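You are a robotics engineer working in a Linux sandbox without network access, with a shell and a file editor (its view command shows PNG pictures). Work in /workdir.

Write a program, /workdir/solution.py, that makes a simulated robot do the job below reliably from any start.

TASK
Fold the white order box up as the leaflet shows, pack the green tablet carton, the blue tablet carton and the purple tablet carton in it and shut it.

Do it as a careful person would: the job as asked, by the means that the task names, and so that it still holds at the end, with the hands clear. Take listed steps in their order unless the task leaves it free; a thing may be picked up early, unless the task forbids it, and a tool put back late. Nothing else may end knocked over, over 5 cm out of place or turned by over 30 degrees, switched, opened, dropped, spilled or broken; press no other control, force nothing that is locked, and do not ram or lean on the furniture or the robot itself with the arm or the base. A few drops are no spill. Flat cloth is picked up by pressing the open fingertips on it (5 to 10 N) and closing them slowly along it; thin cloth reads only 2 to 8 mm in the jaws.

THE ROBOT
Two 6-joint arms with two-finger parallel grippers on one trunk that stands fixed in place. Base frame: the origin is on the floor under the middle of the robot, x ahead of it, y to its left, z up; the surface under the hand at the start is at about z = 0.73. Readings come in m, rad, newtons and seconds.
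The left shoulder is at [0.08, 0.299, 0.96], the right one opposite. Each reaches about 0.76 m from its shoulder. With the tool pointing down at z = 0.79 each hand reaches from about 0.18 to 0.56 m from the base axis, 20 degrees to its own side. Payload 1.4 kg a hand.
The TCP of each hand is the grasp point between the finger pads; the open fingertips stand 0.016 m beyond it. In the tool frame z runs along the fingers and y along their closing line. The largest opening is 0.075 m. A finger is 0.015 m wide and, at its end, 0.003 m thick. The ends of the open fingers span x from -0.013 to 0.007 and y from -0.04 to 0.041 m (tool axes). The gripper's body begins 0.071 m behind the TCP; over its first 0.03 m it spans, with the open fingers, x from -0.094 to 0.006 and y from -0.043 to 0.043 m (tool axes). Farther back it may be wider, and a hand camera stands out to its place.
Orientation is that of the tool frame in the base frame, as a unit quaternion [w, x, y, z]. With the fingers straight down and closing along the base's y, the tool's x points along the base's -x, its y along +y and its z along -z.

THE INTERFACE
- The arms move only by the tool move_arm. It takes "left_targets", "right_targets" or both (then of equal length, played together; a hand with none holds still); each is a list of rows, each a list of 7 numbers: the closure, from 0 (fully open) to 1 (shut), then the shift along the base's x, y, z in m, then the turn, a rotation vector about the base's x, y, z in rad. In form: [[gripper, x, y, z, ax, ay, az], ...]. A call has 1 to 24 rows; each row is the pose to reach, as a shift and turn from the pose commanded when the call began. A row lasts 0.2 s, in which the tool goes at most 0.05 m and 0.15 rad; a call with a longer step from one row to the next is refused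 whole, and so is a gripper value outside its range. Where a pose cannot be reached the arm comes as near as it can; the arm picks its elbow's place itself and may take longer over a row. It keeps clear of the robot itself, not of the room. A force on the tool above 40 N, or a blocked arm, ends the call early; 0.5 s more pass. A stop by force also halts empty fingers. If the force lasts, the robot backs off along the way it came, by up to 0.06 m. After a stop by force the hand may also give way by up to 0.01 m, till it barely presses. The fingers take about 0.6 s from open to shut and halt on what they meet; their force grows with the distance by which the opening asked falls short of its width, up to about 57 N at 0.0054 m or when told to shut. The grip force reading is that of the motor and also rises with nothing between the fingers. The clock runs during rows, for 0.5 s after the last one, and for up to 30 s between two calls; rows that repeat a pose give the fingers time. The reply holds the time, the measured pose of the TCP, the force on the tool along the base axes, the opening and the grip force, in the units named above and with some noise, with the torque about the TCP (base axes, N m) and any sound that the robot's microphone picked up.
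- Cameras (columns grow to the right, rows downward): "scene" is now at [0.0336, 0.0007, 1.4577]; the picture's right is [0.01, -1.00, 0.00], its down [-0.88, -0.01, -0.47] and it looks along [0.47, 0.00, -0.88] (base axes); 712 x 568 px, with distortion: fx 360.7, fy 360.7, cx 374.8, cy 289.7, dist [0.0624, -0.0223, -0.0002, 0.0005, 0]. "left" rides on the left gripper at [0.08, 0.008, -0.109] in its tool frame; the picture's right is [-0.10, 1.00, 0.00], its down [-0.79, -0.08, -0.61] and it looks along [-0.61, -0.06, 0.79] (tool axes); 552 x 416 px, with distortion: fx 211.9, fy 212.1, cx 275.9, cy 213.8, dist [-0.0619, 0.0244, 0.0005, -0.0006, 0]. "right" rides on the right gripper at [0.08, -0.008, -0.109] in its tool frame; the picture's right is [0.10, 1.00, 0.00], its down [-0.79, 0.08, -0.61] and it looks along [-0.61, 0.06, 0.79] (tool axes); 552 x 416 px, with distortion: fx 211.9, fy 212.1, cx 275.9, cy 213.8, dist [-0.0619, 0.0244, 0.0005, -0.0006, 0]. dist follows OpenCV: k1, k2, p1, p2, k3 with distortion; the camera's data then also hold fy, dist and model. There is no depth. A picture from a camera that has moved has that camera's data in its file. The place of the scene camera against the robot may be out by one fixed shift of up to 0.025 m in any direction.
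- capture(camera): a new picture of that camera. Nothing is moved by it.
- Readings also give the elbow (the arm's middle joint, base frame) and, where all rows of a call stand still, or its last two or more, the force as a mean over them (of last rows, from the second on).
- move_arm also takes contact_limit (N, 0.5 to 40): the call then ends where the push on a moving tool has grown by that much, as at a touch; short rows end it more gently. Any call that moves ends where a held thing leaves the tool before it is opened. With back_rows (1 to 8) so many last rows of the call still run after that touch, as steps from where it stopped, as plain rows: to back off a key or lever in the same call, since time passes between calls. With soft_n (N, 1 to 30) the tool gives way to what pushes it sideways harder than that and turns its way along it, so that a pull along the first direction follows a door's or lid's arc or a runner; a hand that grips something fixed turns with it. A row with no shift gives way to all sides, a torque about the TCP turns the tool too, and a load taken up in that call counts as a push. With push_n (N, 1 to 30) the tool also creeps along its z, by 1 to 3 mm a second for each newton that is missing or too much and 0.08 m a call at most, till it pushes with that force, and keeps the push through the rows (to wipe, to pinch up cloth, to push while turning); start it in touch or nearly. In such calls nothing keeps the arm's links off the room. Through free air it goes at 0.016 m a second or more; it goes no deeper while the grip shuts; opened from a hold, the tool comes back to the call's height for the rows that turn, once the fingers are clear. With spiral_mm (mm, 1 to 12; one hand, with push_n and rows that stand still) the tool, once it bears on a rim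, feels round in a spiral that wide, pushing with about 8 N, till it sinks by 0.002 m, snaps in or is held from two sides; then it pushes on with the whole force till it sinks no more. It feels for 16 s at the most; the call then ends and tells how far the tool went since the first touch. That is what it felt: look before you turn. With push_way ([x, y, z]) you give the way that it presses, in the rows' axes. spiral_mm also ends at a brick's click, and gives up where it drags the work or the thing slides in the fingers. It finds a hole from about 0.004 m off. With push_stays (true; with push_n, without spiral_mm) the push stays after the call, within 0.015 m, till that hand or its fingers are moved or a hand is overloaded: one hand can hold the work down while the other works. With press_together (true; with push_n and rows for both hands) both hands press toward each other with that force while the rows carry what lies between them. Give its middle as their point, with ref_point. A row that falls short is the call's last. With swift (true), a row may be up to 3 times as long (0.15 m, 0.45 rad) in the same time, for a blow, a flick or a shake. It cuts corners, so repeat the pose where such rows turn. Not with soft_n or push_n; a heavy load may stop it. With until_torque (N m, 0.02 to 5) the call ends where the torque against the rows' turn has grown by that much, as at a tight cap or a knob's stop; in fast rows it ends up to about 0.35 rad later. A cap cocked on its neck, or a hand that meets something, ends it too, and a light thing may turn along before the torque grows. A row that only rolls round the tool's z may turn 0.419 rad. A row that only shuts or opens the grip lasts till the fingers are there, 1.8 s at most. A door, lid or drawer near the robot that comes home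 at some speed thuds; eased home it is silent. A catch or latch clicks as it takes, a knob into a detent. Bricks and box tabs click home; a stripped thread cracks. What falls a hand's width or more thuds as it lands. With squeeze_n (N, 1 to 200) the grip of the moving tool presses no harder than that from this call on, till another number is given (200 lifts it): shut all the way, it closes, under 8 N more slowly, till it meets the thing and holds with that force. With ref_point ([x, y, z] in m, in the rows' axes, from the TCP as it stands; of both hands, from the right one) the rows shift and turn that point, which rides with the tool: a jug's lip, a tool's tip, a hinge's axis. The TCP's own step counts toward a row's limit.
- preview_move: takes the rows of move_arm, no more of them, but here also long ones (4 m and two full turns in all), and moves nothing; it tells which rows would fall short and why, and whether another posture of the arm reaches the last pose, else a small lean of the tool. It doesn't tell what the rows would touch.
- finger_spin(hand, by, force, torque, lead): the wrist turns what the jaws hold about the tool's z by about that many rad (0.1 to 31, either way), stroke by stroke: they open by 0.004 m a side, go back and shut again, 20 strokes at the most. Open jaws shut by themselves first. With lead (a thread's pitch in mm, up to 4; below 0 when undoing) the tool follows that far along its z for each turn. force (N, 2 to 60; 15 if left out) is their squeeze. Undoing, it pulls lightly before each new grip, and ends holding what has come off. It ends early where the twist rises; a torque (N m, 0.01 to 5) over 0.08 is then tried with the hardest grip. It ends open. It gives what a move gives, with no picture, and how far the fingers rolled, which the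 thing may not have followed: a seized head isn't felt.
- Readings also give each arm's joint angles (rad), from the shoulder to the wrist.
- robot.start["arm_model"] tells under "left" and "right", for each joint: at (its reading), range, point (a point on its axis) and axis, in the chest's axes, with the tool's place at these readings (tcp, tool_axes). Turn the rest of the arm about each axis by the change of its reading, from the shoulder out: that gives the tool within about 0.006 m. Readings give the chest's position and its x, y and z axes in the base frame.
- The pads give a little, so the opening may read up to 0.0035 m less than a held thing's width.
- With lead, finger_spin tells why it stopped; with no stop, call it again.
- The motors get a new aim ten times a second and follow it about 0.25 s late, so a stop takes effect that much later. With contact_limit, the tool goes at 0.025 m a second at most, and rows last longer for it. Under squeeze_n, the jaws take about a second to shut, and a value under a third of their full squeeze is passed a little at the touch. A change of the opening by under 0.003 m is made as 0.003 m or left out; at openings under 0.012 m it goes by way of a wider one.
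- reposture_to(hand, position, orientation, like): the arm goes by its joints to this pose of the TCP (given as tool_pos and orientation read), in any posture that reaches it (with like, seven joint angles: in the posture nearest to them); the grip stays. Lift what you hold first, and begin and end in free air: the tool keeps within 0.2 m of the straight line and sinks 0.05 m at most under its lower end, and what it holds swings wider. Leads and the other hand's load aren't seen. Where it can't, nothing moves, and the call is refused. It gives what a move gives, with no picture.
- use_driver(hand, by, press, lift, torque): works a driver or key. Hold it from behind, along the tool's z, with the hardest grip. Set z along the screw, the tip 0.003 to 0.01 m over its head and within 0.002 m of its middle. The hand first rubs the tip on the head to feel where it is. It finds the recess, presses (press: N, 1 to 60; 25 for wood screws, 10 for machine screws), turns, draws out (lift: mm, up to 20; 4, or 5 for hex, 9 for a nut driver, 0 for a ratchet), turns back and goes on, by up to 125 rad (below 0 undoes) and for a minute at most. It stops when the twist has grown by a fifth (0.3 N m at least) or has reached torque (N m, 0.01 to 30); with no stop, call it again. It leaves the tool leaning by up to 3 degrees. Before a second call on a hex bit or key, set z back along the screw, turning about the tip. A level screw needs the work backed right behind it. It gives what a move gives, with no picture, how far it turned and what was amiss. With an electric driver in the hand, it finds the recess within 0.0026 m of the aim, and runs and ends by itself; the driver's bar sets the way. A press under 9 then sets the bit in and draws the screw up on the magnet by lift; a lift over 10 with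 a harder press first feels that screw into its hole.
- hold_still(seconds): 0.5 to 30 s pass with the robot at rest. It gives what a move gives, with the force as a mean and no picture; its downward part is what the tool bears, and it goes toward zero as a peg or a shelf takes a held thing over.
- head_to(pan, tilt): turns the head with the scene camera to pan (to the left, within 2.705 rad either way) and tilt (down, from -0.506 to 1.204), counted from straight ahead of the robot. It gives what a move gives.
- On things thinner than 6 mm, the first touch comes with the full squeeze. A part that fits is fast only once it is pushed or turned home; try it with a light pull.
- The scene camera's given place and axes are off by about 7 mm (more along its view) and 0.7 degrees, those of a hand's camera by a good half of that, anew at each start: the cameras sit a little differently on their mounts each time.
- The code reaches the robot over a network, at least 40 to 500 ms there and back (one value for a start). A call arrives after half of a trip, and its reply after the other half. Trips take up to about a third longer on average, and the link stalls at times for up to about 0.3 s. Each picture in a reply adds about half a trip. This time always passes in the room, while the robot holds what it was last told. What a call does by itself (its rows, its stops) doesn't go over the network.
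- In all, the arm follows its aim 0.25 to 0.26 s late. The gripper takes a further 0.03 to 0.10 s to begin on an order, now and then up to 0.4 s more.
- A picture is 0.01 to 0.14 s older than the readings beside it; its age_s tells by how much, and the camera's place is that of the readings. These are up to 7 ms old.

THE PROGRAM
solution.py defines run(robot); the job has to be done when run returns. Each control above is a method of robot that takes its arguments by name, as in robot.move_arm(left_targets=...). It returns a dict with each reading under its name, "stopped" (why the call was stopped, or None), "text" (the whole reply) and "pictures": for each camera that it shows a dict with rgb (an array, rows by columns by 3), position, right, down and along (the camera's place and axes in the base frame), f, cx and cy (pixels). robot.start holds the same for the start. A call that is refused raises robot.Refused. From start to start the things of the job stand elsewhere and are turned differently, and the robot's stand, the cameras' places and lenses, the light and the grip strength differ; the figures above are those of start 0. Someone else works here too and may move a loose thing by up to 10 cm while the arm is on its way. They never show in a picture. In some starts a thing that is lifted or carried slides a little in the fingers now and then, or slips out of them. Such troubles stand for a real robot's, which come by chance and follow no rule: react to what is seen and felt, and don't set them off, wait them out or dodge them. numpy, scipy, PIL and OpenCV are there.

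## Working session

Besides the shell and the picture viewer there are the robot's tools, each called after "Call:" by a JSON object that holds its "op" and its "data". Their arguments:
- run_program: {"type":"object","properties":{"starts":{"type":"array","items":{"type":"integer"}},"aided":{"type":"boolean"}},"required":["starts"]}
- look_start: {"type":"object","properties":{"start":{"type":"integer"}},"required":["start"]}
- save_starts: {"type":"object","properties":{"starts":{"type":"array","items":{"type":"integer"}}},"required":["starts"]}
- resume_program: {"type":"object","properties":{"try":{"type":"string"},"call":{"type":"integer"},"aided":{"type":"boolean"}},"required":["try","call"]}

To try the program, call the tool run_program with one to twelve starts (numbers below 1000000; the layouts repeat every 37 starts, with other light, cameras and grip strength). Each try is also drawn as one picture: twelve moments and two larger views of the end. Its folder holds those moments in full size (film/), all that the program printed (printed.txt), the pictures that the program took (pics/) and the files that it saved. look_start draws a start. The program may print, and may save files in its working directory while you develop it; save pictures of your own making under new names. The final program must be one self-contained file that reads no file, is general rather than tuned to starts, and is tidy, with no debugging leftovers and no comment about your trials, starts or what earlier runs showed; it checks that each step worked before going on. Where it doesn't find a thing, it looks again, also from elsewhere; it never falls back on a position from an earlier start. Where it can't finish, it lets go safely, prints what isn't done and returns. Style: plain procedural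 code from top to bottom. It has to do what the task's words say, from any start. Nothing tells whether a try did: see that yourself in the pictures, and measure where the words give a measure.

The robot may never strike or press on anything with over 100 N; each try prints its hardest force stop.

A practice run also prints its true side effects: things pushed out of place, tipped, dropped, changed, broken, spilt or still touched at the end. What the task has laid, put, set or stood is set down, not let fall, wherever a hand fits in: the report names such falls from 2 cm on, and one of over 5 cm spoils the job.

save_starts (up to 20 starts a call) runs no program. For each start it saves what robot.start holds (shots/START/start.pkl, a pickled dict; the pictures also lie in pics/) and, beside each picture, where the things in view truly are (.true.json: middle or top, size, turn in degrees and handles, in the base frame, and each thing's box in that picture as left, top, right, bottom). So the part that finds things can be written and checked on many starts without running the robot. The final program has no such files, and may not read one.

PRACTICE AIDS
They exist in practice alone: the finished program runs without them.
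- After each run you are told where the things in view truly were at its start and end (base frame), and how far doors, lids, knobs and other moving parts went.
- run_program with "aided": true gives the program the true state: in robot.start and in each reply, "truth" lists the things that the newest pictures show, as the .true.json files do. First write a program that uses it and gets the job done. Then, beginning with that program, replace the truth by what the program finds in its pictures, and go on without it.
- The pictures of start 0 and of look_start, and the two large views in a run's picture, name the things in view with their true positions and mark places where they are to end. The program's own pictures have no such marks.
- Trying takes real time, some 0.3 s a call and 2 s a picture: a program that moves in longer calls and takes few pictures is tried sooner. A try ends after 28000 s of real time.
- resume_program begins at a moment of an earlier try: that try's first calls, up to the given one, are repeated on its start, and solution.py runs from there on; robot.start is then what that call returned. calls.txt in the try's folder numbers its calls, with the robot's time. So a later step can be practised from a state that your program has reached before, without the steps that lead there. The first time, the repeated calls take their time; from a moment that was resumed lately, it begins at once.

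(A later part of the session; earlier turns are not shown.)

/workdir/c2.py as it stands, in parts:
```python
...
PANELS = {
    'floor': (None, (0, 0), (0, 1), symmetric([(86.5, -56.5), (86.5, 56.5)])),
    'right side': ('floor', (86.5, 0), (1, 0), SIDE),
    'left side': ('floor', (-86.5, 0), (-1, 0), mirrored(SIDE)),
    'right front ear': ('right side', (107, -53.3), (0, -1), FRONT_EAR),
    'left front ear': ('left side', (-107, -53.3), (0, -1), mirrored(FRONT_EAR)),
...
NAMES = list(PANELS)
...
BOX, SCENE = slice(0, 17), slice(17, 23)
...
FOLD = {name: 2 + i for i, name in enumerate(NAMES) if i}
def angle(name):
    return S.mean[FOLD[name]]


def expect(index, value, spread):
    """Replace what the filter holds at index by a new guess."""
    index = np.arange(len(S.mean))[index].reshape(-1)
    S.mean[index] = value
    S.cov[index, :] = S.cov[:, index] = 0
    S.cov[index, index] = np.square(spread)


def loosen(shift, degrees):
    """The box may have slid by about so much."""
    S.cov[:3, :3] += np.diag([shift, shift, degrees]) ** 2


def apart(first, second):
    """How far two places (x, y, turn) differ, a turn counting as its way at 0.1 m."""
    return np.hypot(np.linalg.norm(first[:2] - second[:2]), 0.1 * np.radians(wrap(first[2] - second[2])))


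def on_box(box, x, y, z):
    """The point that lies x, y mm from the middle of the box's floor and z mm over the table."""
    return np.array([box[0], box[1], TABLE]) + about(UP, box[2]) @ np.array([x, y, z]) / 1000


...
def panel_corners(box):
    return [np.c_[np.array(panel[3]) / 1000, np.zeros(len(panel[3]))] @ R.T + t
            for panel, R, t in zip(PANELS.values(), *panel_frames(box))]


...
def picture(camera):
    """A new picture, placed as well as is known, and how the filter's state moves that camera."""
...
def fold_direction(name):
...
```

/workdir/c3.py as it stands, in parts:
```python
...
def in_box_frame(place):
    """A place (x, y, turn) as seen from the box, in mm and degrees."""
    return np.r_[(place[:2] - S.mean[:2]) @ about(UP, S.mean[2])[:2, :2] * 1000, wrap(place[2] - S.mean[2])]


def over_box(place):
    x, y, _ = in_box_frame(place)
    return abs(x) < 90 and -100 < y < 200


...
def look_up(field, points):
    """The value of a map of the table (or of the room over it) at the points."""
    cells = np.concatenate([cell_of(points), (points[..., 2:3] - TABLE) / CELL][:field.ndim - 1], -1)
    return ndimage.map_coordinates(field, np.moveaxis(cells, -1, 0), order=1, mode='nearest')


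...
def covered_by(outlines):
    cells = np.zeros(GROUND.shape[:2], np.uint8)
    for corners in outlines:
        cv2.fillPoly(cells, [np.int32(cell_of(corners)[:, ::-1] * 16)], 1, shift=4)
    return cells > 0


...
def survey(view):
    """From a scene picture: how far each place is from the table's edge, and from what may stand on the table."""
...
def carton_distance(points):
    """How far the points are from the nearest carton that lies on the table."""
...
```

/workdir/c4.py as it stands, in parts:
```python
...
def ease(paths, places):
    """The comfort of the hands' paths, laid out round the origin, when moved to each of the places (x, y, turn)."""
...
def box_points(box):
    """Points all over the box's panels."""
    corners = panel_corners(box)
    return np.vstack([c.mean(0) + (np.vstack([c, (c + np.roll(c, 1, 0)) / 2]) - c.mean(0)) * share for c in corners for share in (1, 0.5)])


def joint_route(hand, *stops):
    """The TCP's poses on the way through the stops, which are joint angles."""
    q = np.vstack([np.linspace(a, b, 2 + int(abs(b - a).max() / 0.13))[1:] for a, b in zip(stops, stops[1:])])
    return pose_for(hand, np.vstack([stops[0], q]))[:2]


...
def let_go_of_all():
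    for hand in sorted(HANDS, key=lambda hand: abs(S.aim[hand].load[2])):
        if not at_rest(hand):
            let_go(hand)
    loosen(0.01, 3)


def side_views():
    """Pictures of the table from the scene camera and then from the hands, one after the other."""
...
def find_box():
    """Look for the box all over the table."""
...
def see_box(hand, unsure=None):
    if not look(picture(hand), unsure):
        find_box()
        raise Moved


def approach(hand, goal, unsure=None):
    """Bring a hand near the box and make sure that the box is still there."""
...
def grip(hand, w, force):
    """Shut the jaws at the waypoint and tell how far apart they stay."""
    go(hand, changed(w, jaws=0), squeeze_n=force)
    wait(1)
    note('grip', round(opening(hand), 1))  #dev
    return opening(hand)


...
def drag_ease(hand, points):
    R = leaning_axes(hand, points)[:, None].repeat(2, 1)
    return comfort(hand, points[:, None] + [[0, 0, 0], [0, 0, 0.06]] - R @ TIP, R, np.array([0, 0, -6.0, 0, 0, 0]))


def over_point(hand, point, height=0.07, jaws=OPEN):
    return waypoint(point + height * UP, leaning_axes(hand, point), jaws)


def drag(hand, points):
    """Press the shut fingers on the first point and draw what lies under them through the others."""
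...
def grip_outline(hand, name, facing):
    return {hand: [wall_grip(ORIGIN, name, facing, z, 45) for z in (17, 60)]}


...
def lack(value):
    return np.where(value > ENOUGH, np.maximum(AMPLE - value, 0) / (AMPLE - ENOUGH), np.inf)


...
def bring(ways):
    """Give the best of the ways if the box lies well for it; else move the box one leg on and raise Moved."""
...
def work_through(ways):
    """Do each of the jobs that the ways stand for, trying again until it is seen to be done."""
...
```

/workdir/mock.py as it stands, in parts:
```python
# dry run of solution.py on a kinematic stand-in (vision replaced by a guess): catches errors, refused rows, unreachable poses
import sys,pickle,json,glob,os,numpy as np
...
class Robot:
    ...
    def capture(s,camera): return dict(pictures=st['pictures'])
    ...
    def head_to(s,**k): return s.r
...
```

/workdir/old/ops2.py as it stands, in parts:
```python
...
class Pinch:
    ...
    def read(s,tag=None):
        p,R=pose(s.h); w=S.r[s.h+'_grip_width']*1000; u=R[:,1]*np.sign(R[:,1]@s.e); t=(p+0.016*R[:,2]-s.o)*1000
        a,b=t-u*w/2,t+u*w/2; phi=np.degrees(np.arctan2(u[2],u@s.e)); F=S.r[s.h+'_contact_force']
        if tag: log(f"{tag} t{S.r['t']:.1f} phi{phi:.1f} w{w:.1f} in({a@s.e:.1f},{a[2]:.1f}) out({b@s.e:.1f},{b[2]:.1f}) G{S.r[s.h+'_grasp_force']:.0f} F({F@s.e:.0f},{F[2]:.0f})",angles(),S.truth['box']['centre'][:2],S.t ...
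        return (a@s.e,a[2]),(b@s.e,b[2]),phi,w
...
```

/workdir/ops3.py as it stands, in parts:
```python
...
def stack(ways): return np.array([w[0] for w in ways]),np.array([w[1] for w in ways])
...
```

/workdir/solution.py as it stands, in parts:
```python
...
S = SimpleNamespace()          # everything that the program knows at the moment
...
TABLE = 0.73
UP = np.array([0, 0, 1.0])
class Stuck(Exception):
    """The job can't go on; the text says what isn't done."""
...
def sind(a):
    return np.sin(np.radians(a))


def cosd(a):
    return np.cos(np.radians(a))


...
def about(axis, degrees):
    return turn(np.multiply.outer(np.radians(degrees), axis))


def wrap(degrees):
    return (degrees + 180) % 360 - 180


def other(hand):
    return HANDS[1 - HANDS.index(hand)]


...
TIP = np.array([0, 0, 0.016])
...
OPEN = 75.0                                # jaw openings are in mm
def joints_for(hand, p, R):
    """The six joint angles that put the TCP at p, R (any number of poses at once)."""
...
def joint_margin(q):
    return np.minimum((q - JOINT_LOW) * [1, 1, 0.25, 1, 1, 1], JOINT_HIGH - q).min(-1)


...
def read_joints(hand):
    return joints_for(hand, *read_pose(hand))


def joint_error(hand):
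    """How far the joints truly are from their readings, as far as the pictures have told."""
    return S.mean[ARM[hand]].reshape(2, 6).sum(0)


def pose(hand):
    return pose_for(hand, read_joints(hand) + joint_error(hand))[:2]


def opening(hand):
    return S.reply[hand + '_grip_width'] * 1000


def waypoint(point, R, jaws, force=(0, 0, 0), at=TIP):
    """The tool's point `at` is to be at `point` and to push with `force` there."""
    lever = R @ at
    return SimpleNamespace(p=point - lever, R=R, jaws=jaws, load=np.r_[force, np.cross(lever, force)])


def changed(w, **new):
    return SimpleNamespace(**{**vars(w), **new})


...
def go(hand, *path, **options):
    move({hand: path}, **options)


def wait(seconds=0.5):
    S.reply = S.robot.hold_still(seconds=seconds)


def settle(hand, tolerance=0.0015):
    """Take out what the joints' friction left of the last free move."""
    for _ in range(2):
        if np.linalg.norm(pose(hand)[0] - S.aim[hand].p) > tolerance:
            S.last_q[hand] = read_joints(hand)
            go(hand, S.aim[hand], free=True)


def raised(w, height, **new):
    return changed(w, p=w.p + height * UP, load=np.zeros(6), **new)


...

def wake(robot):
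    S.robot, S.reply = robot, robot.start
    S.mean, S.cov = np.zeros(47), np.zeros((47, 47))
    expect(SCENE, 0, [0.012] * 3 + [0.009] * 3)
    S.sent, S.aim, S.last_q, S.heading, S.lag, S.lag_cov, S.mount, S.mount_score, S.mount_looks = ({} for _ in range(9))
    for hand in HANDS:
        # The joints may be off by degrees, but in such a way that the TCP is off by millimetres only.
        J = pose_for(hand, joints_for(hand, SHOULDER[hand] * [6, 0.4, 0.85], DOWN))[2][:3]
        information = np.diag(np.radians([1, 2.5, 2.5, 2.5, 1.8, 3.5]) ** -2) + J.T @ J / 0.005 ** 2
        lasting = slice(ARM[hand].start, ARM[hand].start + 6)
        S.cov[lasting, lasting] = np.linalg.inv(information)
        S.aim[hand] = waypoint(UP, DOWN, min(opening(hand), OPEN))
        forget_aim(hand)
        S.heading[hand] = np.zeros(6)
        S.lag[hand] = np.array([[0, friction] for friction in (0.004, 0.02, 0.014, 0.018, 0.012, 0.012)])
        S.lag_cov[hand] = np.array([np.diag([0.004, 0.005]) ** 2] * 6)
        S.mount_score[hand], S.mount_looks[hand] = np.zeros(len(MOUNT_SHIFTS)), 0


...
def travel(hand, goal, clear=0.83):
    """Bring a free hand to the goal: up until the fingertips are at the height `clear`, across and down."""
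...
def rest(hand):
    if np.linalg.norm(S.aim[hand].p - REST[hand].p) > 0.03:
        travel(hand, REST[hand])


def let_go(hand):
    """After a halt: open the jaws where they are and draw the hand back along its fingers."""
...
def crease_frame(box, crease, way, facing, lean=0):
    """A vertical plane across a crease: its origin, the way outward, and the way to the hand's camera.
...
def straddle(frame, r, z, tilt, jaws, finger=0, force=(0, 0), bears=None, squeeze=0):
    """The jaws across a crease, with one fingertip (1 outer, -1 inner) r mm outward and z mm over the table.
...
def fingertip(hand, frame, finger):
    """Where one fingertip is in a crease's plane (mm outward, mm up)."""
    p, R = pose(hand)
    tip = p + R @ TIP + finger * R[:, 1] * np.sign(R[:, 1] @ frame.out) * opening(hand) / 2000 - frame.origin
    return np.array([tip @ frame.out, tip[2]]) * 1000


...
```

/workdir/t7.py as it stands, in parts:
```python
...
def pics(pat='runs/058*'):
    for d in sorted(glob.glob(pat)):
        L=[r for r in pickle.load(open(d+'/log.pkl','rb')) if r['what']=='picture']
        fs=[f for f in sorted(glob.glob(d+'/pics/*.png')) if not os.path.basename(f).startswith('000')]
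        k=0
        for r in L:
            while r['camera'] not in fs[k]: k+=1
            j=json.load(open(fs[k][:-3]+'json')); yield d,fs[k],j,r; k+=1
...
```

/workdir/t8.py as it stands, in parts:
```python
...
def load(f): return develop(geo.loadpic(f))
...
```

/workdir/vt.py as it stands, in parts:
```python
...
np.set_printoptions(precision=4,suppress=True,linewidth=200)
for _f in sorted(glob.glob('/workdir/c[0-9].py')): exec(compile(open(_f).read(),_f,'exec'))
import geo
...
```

```bash
cd /workdir && cat > c5.py <<'E'
# ---------------------------------------------------------------- folding a flap with one hand

# Card springs back, so each fold is taken further than it is to stay, and some are held there.
# crease, way outward, width (mm), the angle to fold it to, seconds to hold it, the angle that it then keeps
FLAPS = {
    'right side': ((86.5, 0), (1, 0), 40.7, 150, 8, 82),
    'left side': ((-86.5, 0), (-1, 0), 40.7, 150, 8, 82),
    'hem': ((0, -101), (0, -1), 41.2, 158, 4, 76),
    'right lid wing': ((82, 159), (1, 0), 33, 180, 0, 90),
    'left lid wing': ((-82, 159), (-1, 0), 33, 180, 0, 90),
    'lid flap': ((0, 200.6), (0, 1), 32.7, 100, 0, 56),
}
PRESS = 17.0


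def flap_angle(name):
    return S.mean[BOX] @ (fold_direction(name) > 0)


def flap_frame(box, name, facing):
    (x, y), way = FLAPS[name][:2]
    return crease_frame(box, (x + 18 * facing * (name == 'hem'), y), way, facing)


def over_flap(box, name, facing):
    return straddle(flap_frame(box, name, facing), 10, 62, 0, OPEN)


def flap_outline(hand, name, facing):
    frame = flap_frame(ORIGIN, name, facing)
    return {hand: [over_flap(ORIGIN, name, facing)] + [straddle(frame, -33, 3, tilt, jaws, -1, (-4, -PRESS))
                                                       for tilt, jaws in ((0, OPEN), (40, 55), (40, 20))]}


def flap_ways(*names):
    return [way(name, fold_flap, (hand, name, facing), flap_outline(hand, name, facing))
            for name in names for hand in HANDS for facing in (1, -1)]


def pinch_flap(hand, name, facing):
    """One stroke: the inner finger holds the card down while the outer one takes the flap's edge up.

    Tells whether the flap came high enough to be folded right over.
    """
    width, final, seconds = FLAPS[name][2:5]
    frame = flap_frame(S.mean[BOX], name, facing)
    start = max(flap_angle(name), 0)
    flat = width * sind(start) < 8
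    inner = -min(69 - width * cosd(start), width + 9, 36 if name == 'hem' else 99)
    level = -2.5 if flat else 0
    go(hand, straddle(frame, inner, 11, level, OPEN, -1), free=True, squeeze_n=200)
    settle(hand)
    go(hand, straddle(frame, inner, 3, level, OPEN, -1),
       straddle(frame, inner, 3, level, OPEN, -1, (0, -PRESS), 0.1 if flat else -1), step=0.005)
    inner, height = fingertip(hand, frame, -1)
    force = (-4, -PRESS)
    path = []
    if flat:
        level = np.degrees(np.arcsin(pose(hand)[1][:, 2] @ frame.out)) - 0.3
        path = [straddle(frame, inner, height, level, width * cosd(start) - inner, -1, force, -0.5, 7)] * 4
    depth = max(width * sind(start) - 3, 1)
    top = np.clip(np.degrees(np.arcsin(np.clip((width * sind(55) - depth) / -inner, 0, 1))), 28, 40)
    for i, tilt in enumerate(np.linspace(level, top, 7)[1:]):
        reach = -inner - (0.6 * i if flat else 0)
        lead = np.degrees(np.arcsin(min(1, (depth + reach * sind(tilt)) / width)))
        span = width * cosd(lead) + reach * cosd(tilt)
        path.append(straddle(frame, -reach, height, tilt, span, -1, force, squeeze=7 if flat else 3))
    go(hand, *path, swing=0.14, squeeze_n=22 if flat else 12)
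    note('stroke', round(start), round(inner), round(height), name, 'lead', round(lead), round(opening(hand) - span))  #dev
    if lead > 50:
        over = min(final, 158)
        flush = -inner * cosd(top) + 1.5
        last = (1.5 + 1.5 * cosd(over) - inner * sind(over)) / sind(over - top)
        for jaws, squeeze in ((flush, 16), (last, 28)):
            go(hand, *[straddle(frame, inner, height, top, w, -1, force)
                       for w in np.linspace(opening(hand), jaws, 2 + int(abs(opening(hand) - jaws) / 4))[1:]], squeeze_n=squeeze)
        note('closed', name, round(opening(hand)), round(jaws))  #dev
        if final > over:
            last = max(last, 18)
            go(hand, *[straddle(frame, inner, height, np.degrees(np.arcsin(3 / last)), last, -1, (0, -PRESS), 0.2)] * 2)
            note('flattened', name)  #dev
            go(hand, straddle(frame, inner, height, top, last, -1, (0, -PRESS)))
        if seconds:
            wait(seconds)
    inner = fingertip(hand, frame, -1)[0]
    go(hand, *[straddle(frame, inner, height, top, w, -1, (0, -PRESS)) for w in np.linspace(opening(hand), OPEN, 5)[1:]],
       straddle(frame, inner, height, 10, OPEN, -1, (0, -PRESS)), squeeze_n=200)
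    inner = fingertip(hand, frame, -1)[0]
    go(hand, straddle(frame, inner, height, 10, OPEN, -1), straddle(frame, inner, 25, 10, OPEN, -1))
    return lead > 50


def fold_flap(hand, name, facing):
    keeps = FLAPS[name][5]
    approach(hand, over_flap(S.mean[BOX], name, facing), {name: (0, 105)} if name in S.tried else None)
    S.tried.add(name)
    for _ in range(5):
        try:
            over = pinch_flap(hand, name, facing)
        except Halted:
            over = False
            let_go(hand)
        loosen(0.006, 2)
        go(hand, over_flap(S.mean[BOX], name, facing), free=True)
        see_box(hand, {name: (0, 105 if over else min(flap_angle(name) + 45, 105))})
        if over and flap_angle(name) > keeps - 17:
            return True
        if ease(flap_outline(hand, name, facing), S.mean[:3]) < ENOUGH:
            break
    return False


# ---------------------------------------------------------------- the ears

def ear_name(end, which):
    return ('right ' if which > 0 else 'left ') + ('back' if end > 0 else 'front') + ' ear'


def ear_pose(box, end, which, fold, z=3, press=0, wide=0):
    """One fingertip is the pivot on the flat card while the other is behind the ear (end: 1 back, which: 1 right)."""
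    pivot = np.array([which * 35, end * 83])
    behind = 1.5 + 4 * (fold > 60) + wide
    push = np.array([which * (86.5 - 34 * sind(fold) + behind * cosd(fold)), end * (53.3 + 34 * cosd(fold) + behind * sind(fold))])
    span = np.linalg.norm(push - pivot)
    way = about(UP, which * end * np.degrees(np.arcsin(6 / span)))[:2, :2] @ (push - pivot) / span
    frame = crease_frame(box, pivot, way, -which * end)
    return straddle(frame, 0, z, 5 if fold < 20 else 3, min(np.sqrt(span ** 2 - 36), OPEN), -1, (0, -press))


def ear_ways():
    return [way(ear_name(end, which), fold_ear, (hand, end, which),
                {hand: [ear_pose(ORIGIN, end, which, 0, 55, wide=25)] + [ear_pose(ORIGIN, end, which, fold, 3, 14) for fold in (0, 90, 160)]})
            for end in (1, -1) for which in (1, -1) for hand in HANDS]


def fold_ear(hand, end, which):
    name = ear_name(end, which)
    side = PANELS[name][0]
    approach(hand, ear_pose(S.mean[BOX], end, which, 0, 55, wide=25), {name: (0, 105)} if name in S.tried else None)
    S.tried.add(name)
    S.done.discard('upright ' + side)
    box = S.mean[:3].copy()
    go(hand, ear_pose(box, end, which, 0, 55, wide=25), ear_pose(box, end, which, 0, 11, wide=25), free=True)
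    go(hand, ear_pose(box, end, which, 0, wide=25), ear_pose(box, end, which, 0, 3, 14, wide=25), step=0.005)
    for fold in (0, 30, 60, 90, 120, 140, 160):
        go(hand, ear_pose(box, end, which, fold - 15, 3, 14), ear_pose(box, end, which, fold, 3, 14), step=0.005, swing=0.06)
    note('swept', name, side)  #dev
    go(hand, *[ear_pose(box, end, which, fold, 3, 14) for fold in (140, 120, 100, 80)], ear_pose(box, end, which, 70),
       ear_pose(box, end, which, 70, 55), ear_pose(box, end, which, 0, 55, wide=25))
    loosen(0.003, 1.5)
    expect(FOLD[side], 68, 6)
    see_box(hand, {name: (0, 105)})
    return angle(name) > 68


def upright_ways():
    """Sweeping the ears leaves the sides leaning outward; a grip on each sets it upright again."""
    return [way('upright ' + name, slide_box, (hand, name, facing), grip_outline(hand, name, facing))
            for name in ('right side', 'left side') for hand in HANDS for facing in (1, -1)]


# ---------------------------------------------------------------- the front, with one hand holding the floor down

def hold_path(box, side):
    """The way of the holding hand from the back onto the floor; its camera is at that side (1 right)."""
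    frame = crease_frame(box, (15 * side, 0), (0, 1), -side)
    return [straddle(frame, r, z, -35, 0, force=(0, -push)) for r, z, push in ((45, 60, 0), (27, 14, 0), (25, 4, 0), (25, 4, PRESS))]


def hold_down(hand, path_at):
    """Set the shut fingers down along the path that path_at gives for the box, and leave them pressing."""
    approach(hand, changed(path_at(S.mean[BOX])[0], jaws=OPEN))
    path = path_at(S.mean[BOX])
    go(hand, path[0], path[0], path[1], free=True)
    go(hand, *path[2:], step=0.005)
    loosen(0.002, 0.7)
    return path


def front_frame(box, side):
    return crease_frame(box, (12 * side, -56.5), (0, -1), side)


def raise_pose(box, side, fold, jaws, back=20, pull=0):
    """The jaws round the standing hem, `back` mm from its foot, with the front wall folded by so much."""
    tilt = -20 + 0.55 * fold
    return straddle(front_frame(box, side), 41 * cosd(fold) - back * sind(tilt), 1.5 + 41 * sind(fold) + back * cosd(tilt),
                    tilt, jaws, force=(-pull * sind(fold), pull * cosd(fold)))


def tuck_path(box, side):
    """The outer finger pushes the front wall upright while the inner one rolls the hem down inside it."""
    frame = front_frame(box, side)
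    return [straddle(frame, r, z, tilt, jaws, 1, force, bears) for r, z, tilt, jaws, bears, *force in (
        (82, 50, -60, OPEN, 0, 0, 0), (80, 17, -60, 45, 0, 0, 0), (45, 16, -60, 45, -1, -2, 0), (26, 17, -60, 45, -1, -3, 0),
        (14, 20, -60, 45, 0.5, -5, 1), (5, 22, -59, 45, 1, -7, 0), (4.5, 22, -45, 44, 0, -5, -2), (4.5, 22, -30, 39, -1, -2, -6),
        (4.5, 22, -14, 33, -1, -2, -9), (4, 21, 0, 26, -1, -4, -6), (4, 10, 0, 33, 0, -2, -5), (4, 3, 0, 38, 0, -2, -10))]


def follow(hand, path, exact=0):
    """Go through the waypoints one by one, each time adding to the next what the soft arm lacked at the last.

    The first `exact` of them are gone to again while the hand is more than a few millimetres off.
    """
    offset = np.zeros(3)
    for i, w in enumerate(path):
        for _ in range(3 if i < exact else 1):
            go(hand, changed(w, p=w.p + offset), step=0.012)
            short = w.p - pose(hand)[0]
            offset = np.clip(offset + 0.45 * short, -0.012, 0.012)
            if np.linalg.norm(short) < 0.0035:
                break
            S.last_q[hand] = read_joints(hand)
        note(i, (short @ about(UP, S.mean[2]) * 1000).round(), round(opening(hand)), 'front wall', 'wall top', 'inner wall')  #dev


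def raise_front(hand, side):
    """Crease the front wall by lifting it by its hem."""
    approach(hand, raise_pose(S.mean[BOX], side, 0, OPEN, 70))
    box = S.mean[:3].copy()
    go(hand, raise_pose(box, side, 0, 45, 70), raise_pose(box, side, 0, 45), free=True)
    fold = 30 * (1 < grip(hand, raise_pose(box, side, 0, 0), 40) < 8)
    if fold:
        follow(hand, [raise_pose(box, side, up, 0, pull=4.5) for up in (20, 45, 65)])
    go(hand, raise_pose(box, side, fold, 0), *[raise_pose(box, side, fold, 45)] * 3, raise_pose(box, side, fold, OPEN, 70), squeeze_n=200)
    expect(FOLD['front wall'], fold, 5)


def tuck_front(hand, side):
    """Roll the hem over the ears and squeeze the double wall until its tabs drop into their slots."""
    approach(hand, tuck_path(S.mean[BOX], side)[0], {'front wall': (0, 70)})
    path, frame = tuck_path(S.mean[BOX], side), front_frame(S.mean[BOX], side)
    go(hand, path[0], changed(path[0], jaws=45), path[1], free=True)
    follow(hand, path[1:], 6)
    clicks = S.clicks
    go(hand, *[straddle(frame, 3, 4, 0, 10, 1, (-1, -2), 0, 10)] * 3, squeeze_n=45)
    wait(1)
    thickness, last = opening(hand), S.aim[hand]
    go(hand, *[raised(last, 0, jaws=30)] * 3, raised(last, 0.06, jaws=30), raised(last, 0.06, jaws=OPEN), squeeze_n=200)
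    note('squeezed', round(thickness, 1), 'clicks', S.clicks - clicks)  #dev
    return thickness < 11.5


def front_ways():
    return [way('front', fold_front, (holder, side),
                {holder: hold_path(ORIGIN, side)[::3],
                 other(holder): [raise_pose(ORIGIN, side, fold, 45, 70) for fold in (0, 65)] + tuck_path(ORIGIN, side)[1::2]}, 90 + 90 * side)
            for holder, side in (('right', 1), ('left', -1))]


def fold_front(holder, side):
    worker = other(holder)
    path = hold_down(holder, lambda box: hold_path(box, side))
    if angle('front wall') < 20:
        raise_front(worker, side)
    locked = angle('front wall') >= 20 and tuck_front(worker, side)
    if angle('front wall') >= 20:
        for name, value in zip(('front wall', 'wall top', 'inner wall'), (89, 84, 96) if locked else (52, 76, 35)):
            expect(FOLD[name], value, 2 if locked else 10)
    for name in ('right side', 'left side', 'right front ear', 'left front ear') * locked:
        expect(FOLD[name], 89, 1)
    see_box(worker, {'front wall': (45 * locked, 92)})
    go(holder, *path[2::-1], raised(path[0], 0.04))
    loosen(0.003, 1)
    return locked and angle('front wall') > 78


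# ---------------------------------------------------------------- the lid, with one hand holding the box down

def weigh_path(box, side):
    """The way of the holding hand over the front wall onto the middle carton."""
    frame = crease_frame(box, (10 * side, -10), (0, -1), side)
    return [straddle(frame, back * sind(40), 20 + back * cosd(40) + up, -40, 0, force=(0, -push))
            for back, up, push in ((70, 12, 0), (2, 8, 0), (0, 0, 0), (0, 0, 13))]


def stop_path(box, side):
    """The way of the holding hand onto the top of the front wall."""
    frame = crease_frame(box, (22 * side, -52), (0, -1), side)
    return [straddle(frame, r, z, -55, 0, force=(0, -push)) for r, z, push in ((30, 75, 0), (0, 53, 0), (0, 46, 0), (0, 46, 16))]


def wing_pose(box, side, fold, jaws, above=0, pull=0):
    """The jaws round a standing wing (1 right), with the back wall folded by so much."""
    frame = crease_frame(box, (side * 81, 56.5 + 104 * cosd(fold) - 21 * sind(fold)), (side, 0), side)
    w = straddle(frame, 0, 104 * sind(fold) + 21 * cosd(fold) - 10 + above, 0, jaws)
    return waypoint(w.p, w.R, jaws, pull * (cosd(fold) * UP - sind(fold) * frame.along), ORIGIN)


def on_lid(fold, far, off=0):
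    """The point `far` mm along the lid's outside and `off` mm from it, in the plane across the back wall's foot.

    `fold` is the angle of lid and back wall together.
    """
    wall, off = min(fold, 90), off + 1.5
    return np.array([41 * cosd(wall) + far * cosd(fold) + off * sind(fold), 1.5 + 41 * sind(wall) + far * sind(fold) - off * cosd(fold)])


def on_flap(fold, bend, far):
    return on_lid(fold, 103, -1.5) + [far * cosd(fold + bend) + 1.5 * sind(fold + bend), far * sind(fold + bend) - 1.5 * cosd(fold + bend)]


def lid_frame(box, side):
    return crease_frame(box, (0, 56.5), (0, 1), -side)


def against(fold, push):
    return -push * sind(fold), push * cosd(fold)


def scoop_pose(box, side, fold, push=0, off=0, far=72):
    """The open jaws round the lid's ridge, the outer fingertip behind the lid."""
    return straddle(lid_frame(box, side), *on_lid(fold, far, off), np.interp(fold, (45, 90, 120), (-58, -45, -42)), 70, 1,
                    against(fold + np.interp(fold, (60, 100), (0, 25)), push))


def ridge_pose(box, side, fold, bend, push, pinch, far, deep):
    """One fingertip pushes behind the lid's ridge, `far` mm along it, and the other `deep` mm down the flap."""
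    rear = on_lid(fold, far)
    line = rear - on_flap(fold, bend, deep)
    return straddle(lid_frame(box, side), *rear, np.degrees(np.arctan2(line[1], line[0])), np.linalg.norm(line), 1,
                    np.add(against(fold, push), against(fold + bend, pinch)), 0)


def press_pose(box, side, fold, push, off=0):
    return straddle(lid_frame(box, side), *on_lid(fold, 50, off), -18, OPEN, 1, against(fold, push))


def lid_ways():
    return [way('lid', shut_lid, (holder, side),
                {holder: weigh_path(ORIGIN, side)[::3] + stop_path(ORIGIN, side)[::3],
                 other(holder): [wing_pose(ORIGIN, side, fold, 30, 30) for fold in (0, 40, 72)]
                 + [scoop_pose(ORIGIN, side, 33, 0, 12, 130), scoop_pose(ORIGIN, side, 33), scoop_pose(ORIGIN, side, 100, 3),
                    ridge_pose(ORIGIN, side, 123, 56, 2, 2, 70, 14), ridge_pose(ORIGIN, side, 156, 104, 5, 7, 50, 21),
                    press_pose(ORIGIN, side, 180, 14)]}, 90 + 90 * side)
            for holder, side in (('left', 1), ('right', -1))]


def lift_lid(hand, side):
    """Crease the back wall by lifting the lid by one wing, so that a finger fits under it."""
    approach(hand, wing_pose(S.mean[BOX], side, 0, OPEN, 50))
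    box = S.mean[:3].copy()
    go(hand, wing_pose(box, side, 0, 30, 50), wing_pose(box, side, 0, 30), free=True)
    fold = 40 * (1 < grip(hand, wing_pose(box, side, 0, 0), 20) < 8)
    if fold:
        go(hand, *[wing_pose(box, side, up, 0, pull=2.5) for up in range(12, 73, 12)])
        wait(6)
        go(hand, wing_pose(box, side, 55, 0), wing_pose(box, side, fold, 0))
    go(hand, *[wing_pose(box, side, fold, 30)] * 3, wing_pose(box, side, fold, 30, 50), wing_pose(box, side, fold, OPEN, 50), squeeze_n=200)
    see_box(hand, {'back wall': (0, 70)})


def shut_lid(holder, side):
    worker = other(holder)
    weigh = hold_down(holder, lambda box: weigh_path(box, side))
    for _ in range(2):
        if angle('back wall') < 22:
            lift_lid(worker, side)
    box, fold, bend = S.mean[:3].copy(), angle('back wall'), FLAPS['lid flap'][5]
    if fold < 22:
        raise Halted
    travel(worker, scoop_pose(box, side, fold, 0, 12, 130))
    go(worker, scoop_pose(box, side, fold, 0, 10), free=True)
    go(worker, *[scoop_pose(box, side, up, 2 if up < 110 else 3) for up in range(50, 121, 10)],
       *[ridge_pose(box, side, up, bend, 2, 2, 70, 14) for up in (122, 123)])
    note('over', lid_truth())  #dev

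    # With the ridge between the worker's fingers the box stays put while the holder moves to the front wall.
    stop = stop_path(box, side)
    go(holder, weigh[2])
    go(holder, raised(weigh[0], -0.007), *stop[:2], free=True)
    go(holder, *stop[2:], step=0.005)
    go(worker, ridge_pose(box, side, 135, bend, 2, 1.5, 70, 16), ridge_pose(box, side, 146, bend, 2, 1, 50, 20))
    note('ready', lid_truth())  #dev
    for step in ((148, 75, 3, 4, 50, 21), (150, 92, 4, 6, 50, 21), (156, 104, 5, 7, 50, 21), (162, 104, 6, 7, 50, 19), (169, 102, 6, 7, 50, 16)):
        go(worker, ridge_pose(box, side, *step), step=0.008)
        note(step[0], lid_truth())  #dev
    go(worker, ridge_pose(box, side, 171, 90, 9, 0, 50, 8), press_pose(box, side, 174, 10))
    go(holder, stop[2], stop[0])
    go(worker, press_pose(box, side, 180, 14))
    wait(8)
    note('pressed', lid_truth())  #dev
    go(worker, press_pose(box, side, 180, 0), press_pose(box, side, 180, 0, 70))
    for name, value in (('back wall', 87), ('lid', 95), ('lid flap', 83)):
        expect(FOLD[name], value, 3)
    loosen(0.006, 2)
    go(holder, changed(raised(stop[0], 0.02), jaws=OPEN))
    rest(worker)
    note('shut', lid_truth())  #dev
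    look(picture(holder))
    return True


E
cat > c6.py <<'E'
# ---------------------------------------------------------------- handling the cartons

STATION = np.array([0.39, 0])      # about where both hands can work on the box
PLACES_INSIDE = (-50, 0, 50)


def carton_grip(place, facing, z, jaws):
    return straddle(crease_frame(place, (0, 0), (0, 1), facing), 0, z, 0, jaws)


def carton_outline(hand, facing, place=ORIGIN):
    return {hand: [carton_grip(place, facing, z, 60) for z in (6, 62)]}


def grip_ease(hand, places):
    """For each place, how well the hand takes a carton there, and the facing for that."""
    values = np.array([ease(carton_outline(hand, facing), places) for facing in (1, -1)])
    return values.max(0), 1 - 2 * values.argmax(0)


def take_from_memory(name):
    """Where a carton lies; it is looked for if that isn't known. From here on it no longer counts as being in the way."""
    if name in S.cartons:
        return S.cartons.pop(name)
    for view in side_views():
        place = find_carton(view, name, np.array([0.4, 0, 0]), 0.6)
        if place is not None:
            return place
    raise Stuck(f"the {name} carton can't be seen")


def see_carton(hand, name, place, goal):
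    """Bring the hand to the goal near a carton and find the carton from there."""
    travel(hand, goal)
    view = picture(hand)
    seen = find_carton(view, name, place, 0.03, 30)
    if seen is None:
        seen = find_carton(view, name, place, 0.14)
    note('carton', name, 'q%.2f' % S.quality, seen is not None and carton_error(name, seen))  #dev
    if seen is None:
        raise Moved
    return seen


def free_table(places, box):
    """How far a carton at each of the places would be from the table's edge, the box and other things."""
    points = np.concatenate([places[..., :2], 0 * places[..., :1] + TABLE], -1)
    things = np.minimum(look_up(S.room, points), carton_distance(points)) - 0.05
    from_box = look_up(ndimage.distance_transform_edt(~covered_by(panel_corners(S.mean[BOX]))) * CELL, points) - 0.045
    return np.minimum(np.minimum(things, look_up(S.footing, points) - 0.045), from_box if box else 1)


def table_places(turns):
    return np.stack(np.meshgrid(np.arange(0.19, 0.6, 0.015), np.arange(-0.6, 0.6, 0.015), turns), -1).reshape(-1, 3)


def draw_nearer(name, place):
    """Drag a carton that no hand can grip to where one can."""
    goals = table_places([place[2]])
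    ways_there = np.linspace(place, goals, 12)[2:]
    cost = np.linalg.norm(goals - place, axis=1) + 2 * np.maximum(-free_table(ways_there, True), 0).mean(0) * 10
    top = on_box(place, 0, 0, CARTON_TOP * 1000)
    hand = max(HANDS, key=lambda hand: drag_ease(hand, top[None]))
    cost += 0.1 * lack(grip_ease(hand, goals)[0]) + (free_table(goals, False) < 0)
    if cost.min() > 1 or drag_ease(hand, top[None]) < 0.05:
        raise Stuck(f"the {name} carton is out of reach")
    goal = goals[cost.argmin()]
    note('draw', name, hand, goal.round(2), round(cost.min(), 2))  #dev
    rest(other(hand))
    seen = see_carton(hand, name, place, over_point(hand, top))
    if apart(seen, place) < 0.04:
        drag(hand, np.array([on_box(p, 0, 0, CARTON_TOP * 1000) for p in np.linspace(seen, goal, 8)]))
        seen = see_carton(hand, name, np.r_[goal[:2], seen[2]], S.aim[hand])
    S.cartons[name] = seen
    raise Moved


def carry(hand, name, place, facing, goal):
    """Pick a carton up and carry it to the goal waypoint, no higher than what lies on the way makes it go."""
    rest(other(hand))
    seen = see_carton(hand, name, place, carton_grip(place, facing, 62, OPEN))
    if apart(seen, place) > 0.035:
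        S.cartons[name] = seen
        raise Moved
    go(hand, carton_grip(seen, facing, 62, 60), carton_grip(seen, facing, 25, 60), free=True)
    settle(hand)
    go(hand, carton_grip(seen, facing, 6 + 3 * over_box(seen), 60))
    if not 34 < grip(hand, S.aim[hand], 25) < 44:
        raise Halted
    start = changed(raised(S.aim[hand], 0.018), jaws=0)
    p, R = joint_route(hand, *(joints_for(hand, w.p, w.R) for w in (start, goal)))
    things = box_points(S.mean[BOX])
    things = np.vstack([things, [on_box(c, x, 0, 20) for c in S.cartons.values() for x in (-25, 25)] or things])
    below = ((np.linalg.norm(p[:, None, :2] - things[:, :2], axis=-1) < 0.075) * (things[:, 2] - TABLE)).max(1)
    p[:, 2] = TABLE + TIP[2] + np.maximum(ndimage.maximum_filter1d(below, 3) + 0.016, 0.024)
    go(hand, start, *[changed(start, p=p, R=R) for p, R in zip(p, R)], changed(goal, jaws=0), free=True)
    if opening(hand) < 30:
        raise Halted


def set_down(hand, place, facing, z):
    go(hand, carton_grip(place, facing, z + 18, 0), free=True)
    settle(hand)
    go(hand, carton_grip(place, facing, z + 4, 0), step=0.008)
    go(hand, *[carton_grip(place, facing, z + 4, 46)] * 3, carton_grip(place, facing, 62, 46), carton_grip(place, facing, 62, OPEN), squeeze_n=200)


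def out_of_the_way(places):
    """How far places are from where the blank lies and where it will be turned about."""
    return np.minimum(np.minimum(*(np.linalg.norm(places[..., :2] - centre, axis=-1) for centre in (STATION, S.mean[:2]))), 0.37)


def park(name):
    """Move a carton one step toward a spot where it isn't in the way of the folding; tells whether it may stay."""
    place = take_from_memory(name)
    spots = table_places(np.arange(0, 180, 30))
    spots = spots[free_table(spots, False) > 0]
    eases = {hand: grip_ease(hand, spots)[0] for hand in HANDS}
    worth = {hand: out_of_the_way(spots) - 0.03 * lack(eases[hand]) - (free_table(spots, True) < 0) for hand in HANDS}
    takers = [hand for hand in HANDS if grip_ease(hand, place)[0] > ENOUGH - 0.02]
    best = max(HANDS, key=lambda hand: min(worth[hand].max(), 0.29) + 0.03 * (hand in takers))
    note('park', name, round(out_of_the_way(place), 2), takers, {h: round(worth[h].max(), 2) for h in HANDS})  #dev
    if out_of_the_way(place) > min(worth[best].max() - 0.03, 0.3) or not takers and np.linalg.norm(place[:2] - STATION) > 0.2:
        S.cartons[name] = place
        return True
    if not takers:
        draw_nearer(name, place)
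    hand = best if best in takers else takers[0]
    spot = spots[(worth[hand] if hand == best else np.minimum(*eases.values())).argmax()]
    facing = grip_ease(hand, place)[1][0]
    spot[2] += 180 * (grip_ease(hand, spot)[1][0] != facing)
    note('to', hand, spot.round(2))  #dev
    carry(hand, name, place, facing, carton_grip(spot, facing, 26, 0))
    set_down(hand, spot, facing, 3 * over_box(spot))
    S.cartons[name] = see_carton(hand, name, spot, S.aim[hand])
    return hand == best


def place_inside(box, x, end):
    return np.r_[on_box(box, x, 2, 0)[:2], box[2] + 90 * end]


def lies_inside(place):
    x, y, degrees = in_box_frame(place)
    return abs(x) < 63 and abs(y - 2) < 17 and abs(abs(degrees) - 90) < 15


def pack(name):
    """Move a carton one step toward its place in the box; tells whether it is seen to lie there."""
    place = take_from_memory(name)
    if not lies_inside(place):
        facings = {hand: facing[0] for hand in HANDS for value, facing in [grip_ease(hand, place)] if value > ENOUGH - 0.02}
        if not facings:
            draw_nearer(name, place)
        S.cartons[name] = place
        hand, x, end = bring([way(name + ' carton', None, (hand, x, end), carton_outline(hand, facings[hand], place_inside(ORIGIN, x, end)))
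                              for hand in facings for x in PLACES_INSIDE if x not in S.packed for end in (1, -1)]).arguments
        carry(hand, name, S.cartons.pop(name), facings[hand], carton_grip(place_inside(S.mean[BOX], x, end), facings[hand], 58, 0))
        look(picture(hand))
        place = place_inside(S.mean[BOX], x, end)
        go(hand, carton_grip(place, facings[hand], 58, 0), free=True)
        set_down(hand, place, facings[hand], 3)
        look(picture(hand))
        place = see_carton(hand, name, place, S.aim[hand])
    if not lies_inside(place):
        S.cartons[name] = place
        return False
    S.packed.add(min(PLACES_INSIDE, key=lambda x: abs(x - in_box_frame(place)[0])))
    return True


def for_each_carton(step):
    for name in BANDS:
        for _ in range(10):
            try:
                if step(name):
                    break
            except Moved:
                pass
            except Halted:
                let_go_of_all()
        else:
            raise Stuck(f"the {name} carton couldn't be moved")


# ---------------------------------------------------------------- the job

def get_bearings():
    """Find the box, the cartons and the free table, with all three cameras agreeing on where they are."""
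    rest(*HANDS)
    S.reply = S.robot.head_to(pan=0, tilt=1.05)
    for calibrated in (False, True):
        view = look(picture('scene')) if calibrated else None
        view = view or find_box()
        places = {name: find_carton(view, name, np.array([0.45, 0, 0]), 0.5) for name in BANDS}
        S.cartons = {name: place for name, place in places.items() if place is not None}
        survey(view)
        for hand in HANDS * (not calibrated):
            points = np.array([on_box(S.mean[BOX], 0, y, 20) for y in (-30, 20, 70, 120)])
            travel(hand, over_point(hand, points[drag_ease(hand, points).argmax()]))
            look(picture(hand))
            rest(hand)


def stages():
    return [get_bearings, lambda: for_each_carton(park), lambda: work_through(flap_ways('right side', 'left side')),
            lambda: work_through(ear_ways()), lambda: work_through(flap_ways('hem') + upright_ways()), lambda: work_through(front_ways()),
            lambda: work_through(flap_ways('right lid wing', 'left lid wing', 'lid flap')), lambda: for_each_carton(pack),
            lambda: work_through(lid_ways()), lambda: rest(*HANDS)]


E
python3 - <<'E'
s=open('c2.py').read()
a=s.index("def wake"); w=s[a:]; open('c2.py','w').write(s[:a])
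w=w.replace("    expect(SCENE, 0,","    S.done, S.tried, S.packed, S.cartons, S.clicks = set(), set(), set(), {}, 0\n    S.room, S.footing = np.ones((2, 2, 2)), np.ones((2, 2))\n    expect(slice(0, 3), [0.4, 0, 0], [0.3, 0.3, 180])\n    expect(SCENE, 0,")
s=open('c6.py').read().replace("def get_bearings",w.rstrip()+"\n\n\ndef get_bearings"); open('c6.py','w').write(s)
E
cat > dev.py <<'E'
import sys, pickle, time, traceback, zlib
np.set_printoptions(precision=4,suppress=True,linewidth=200,legacy='1.25')
OUT=open('log.txt','w'); LOG=[]; TRUTH={}; RESUME=None; UNTIL=99; SIMT=2400
#RES
AB=dict(zip(NAMES[1:],'Rs Ls Rfe Lfe Rbe Lbe fw wt iw bw lid Rw Lw fl'.split()))
def log(*a): print(*a,file=OUT,flush=True)
def tr(n): return tr('wall top')+tr('inner wall') if n=='hem' else round(TRUTH[n]['now']) if n in TRUTH else 0
def tangles(): return ' '.join(f'{a}{tr(n)}' for n,a in AB.items() if abs(tr(n))>1)
def note(*a): log('     ',*[f'{AB.get(x,x)}={tr(x)}' if isinstance(x,str) and (x in AB or x=='hem') else x for x in a])
def lid_truth():
    if not TRUTH: return ''
    S.robot.capture(camera='scene'); b=TRUTH['box']
    return ' '.join(f'{a}{tr(n)}' for n,a in AB.items() if a in('bw','lid','fl'))+' %s'%np.r_[(b['centre'][:2]-S.mean[:2])@about(UP,S.mean[2])[:2,:2]*1000,b['tilt']].round()
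def carton_error(name,p):
    t=TRUTH.get(name+' tablet carton'); return np.r_[(p[:2]-t['centre'][:2])*1000,wrap(p[2]-t['yaw']),t['foot_top_z'][1]*1000-747].round() if t else p.round(3)
def snap(): return zlib.compress(pickle.dumps({k:({h:np.float16(x-x.max()) for h,x in v.items()} if k=='mount_score' else np.float16(np.minimum(v,.2)) if k=='room' else v) for k,v in vars(S).items() if k not in('robot','reply')}))
def mark(tag): LOG.append(dict(what='mark',tag=tag,t=S.reply['t'],call=S.robot.n,snap=snap(),truth=dict(TRUTH))); log('== MARK',tag,'call',S.robot.n,'t',round(S.reply['t']),S.mean[:3].round(2),tangles())
class Spy:
    def __init__(s,r): s.r=r; s.start=r.start; s.Refused=r.Refused; s.n=0; s.last=None; s.take(r.start)
    def take(s,r):
        for t in r.get('truth') or []: TRUTH[t['name'].replace('white order box','').strip() or 'box']=t
    def __getattr__(s,name):
        def call(**k):
            if S.reply['t']>SIMT and not getattr(Spy,'late',0): Spy.late=1; raise KeyboardInterrupt('time')
            r=getattr(s.r,name)(**k); s.n+=1; s.take(r)
            LOG.append(dict(what=name,call=s.n,args=k,tr={n:tr(n) for n in AB},box=TRUTH.get('box'),**{a:b for a,b in r.items() if a not in('pictures','truth')}))
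            if name=='capture': LOG[-1]['pic']={a:b for a,b in r['pictures'][k['camera']].items() if a!='rgb'}
            if name=='move_arm':
                extra=[l[:150] for l in r['text'].split('\n') if not l.startswith(('stops so far','stopped','t:','left_','right_','chest','head','left joints','right joints'))]
                msg=((r['stopped'] or '')[:90],extra)
                if (msg[0] or extra) and str(msg)[:50]!=s.last: log('   !!',s.n,[f.name for f in traceback.extract_stack() if f.name not in('call','move','go')][-1],*msg)
                s.last=str(msg)[:50]
            return r
        return call
_cf=command_for
def command_for(hand,w):
    q=joints_for(hand,w.p,w.R)-joint_error(hand)
    if joint_margin(q)<-.03 and getattr(Spy,'warned',-99)<S.robot.n-15: Spy.warned=S.robot.n; log('   RANGE',S.robot.n,hand,q.round(2))
    return _cf(hand,w)
_look=look
def look(view,*a,**k):
    pre=(S.mean.copy(),S.cov.copy()); v0={x:getattr(view,x) for x in('at','R','pivot','link','camera')}; v=_look(view,*a,**k); b=TRUTH.get('box')
    err='' if not b else '%s'%np.r_[(S.mean[:2]-b['centre'][:2])*1000,wrap(S.mean[2]-b['yaw'])].round(); un=a[0] if a and a[0] else {}
    log('  look',S.robot.n,view.camera[0],'q%.2f'%S.quality,err or S.mean[:3].round(3),' '.join(f'{s}{angle(n):.0f}'+(f'/{tr(n)}' if b else '') for n,s in AB.items() if n in un or ('hem' in un and s in('wt','iw')) or (b and abs(angle(n)-tr(n))>7)))
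    LOG.append(dict(what='look',call=S.robot.n,a=a,k=k,pre=pre,post=S.mean.copy(),q=S.quality,view0=v0,view=v and {x:getattr(v,x) for x in('at','R','pivot')},truth=dict(TRUTH)))
    return v
_fc=find_carton
def find_carton(view,*a):
    r=_fc(view,*a); LOG.append(dict(what='carton',call=S.robot.n,a=a,view={x:getattr(view,x) for x in('at','R','pivot','camera')},box=S.mean[BOX].copy(),r=r,q=S.quality,truth=dict(TRUTH))); return r
def run(robot):
    wake(Spy(robot)); first=0
    if RESUME:
        d=pickle.loads(zlib.decompress(RESUME[0])); d['mount_score']={h:np.float64(x) for h,x in d['mount_score'].items()}; d['room']=np.float32(d['room']); vars(S).update(d); S.robot.n=RESUME[1]; TRUTH.update({**RESUME[2],**TRUTH}); first=RESUME[3]+1
    try:
        for i,f in enumerate(stages()):
            if first<=i<=UNTIL: f(); mark(i)
    except BaseException: log('Error '+' < '.join(f'{f.name}:{f.lineno}' for f in traceback.extract_tb(sys.exc_info()[2])[::-1][:6])+' '+repr(sys.exc_info()[1])[:200])
    finally: log('END',S.reply['t'],tangles()); pickle.dump(LOG,open('log.pkl','wb'))
E
cat > mk.py <<'E'
import sys,pickle,py_compile,glob
# mk.py UNTIL SIMT [try stage] -> builds solution.py (dev); with try+stage embeds the state at that mark and prints the call number
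s=''.join(open(f).read() for f in sorted(glob.glob('c[0-9].py'))+['dev.py']).replace('UNTIL=99; SIMT=2400',f'UNTIL={sys.argv[1]}; SIMT={sys.argv[2]}')
if len(sys.argv)>3:
    d=glob.glob('runs/'+sys.argv[3])[0]; m=[r for r in pickle.load(open(d+'/log.pkl','rb')) if r['what']=='mark' and r['tag']==int(sys.argv[4])][-1]
    s=s.replace('#RES','RESUME='+repr((m['snap'],m['call'],m['truth'],m['tag']))); print('resume',d,'call',m['call'],'t',m['t'],[l.strip()[:60] for l in open(d+'/calls.txt') if l.split()[0].strip(':.')==str(m['call'])])
open('solution.py','w').write(s); py_compile.compile('solution.py',doraise=True)
E
python3 mk.py 1 400 && wc solution.py
```

```text
 1840 11514 88467 solution.pyTraceback (most recent call last):
  File "<stdin>", line 2, in <module>
ValueError: substring not found
```

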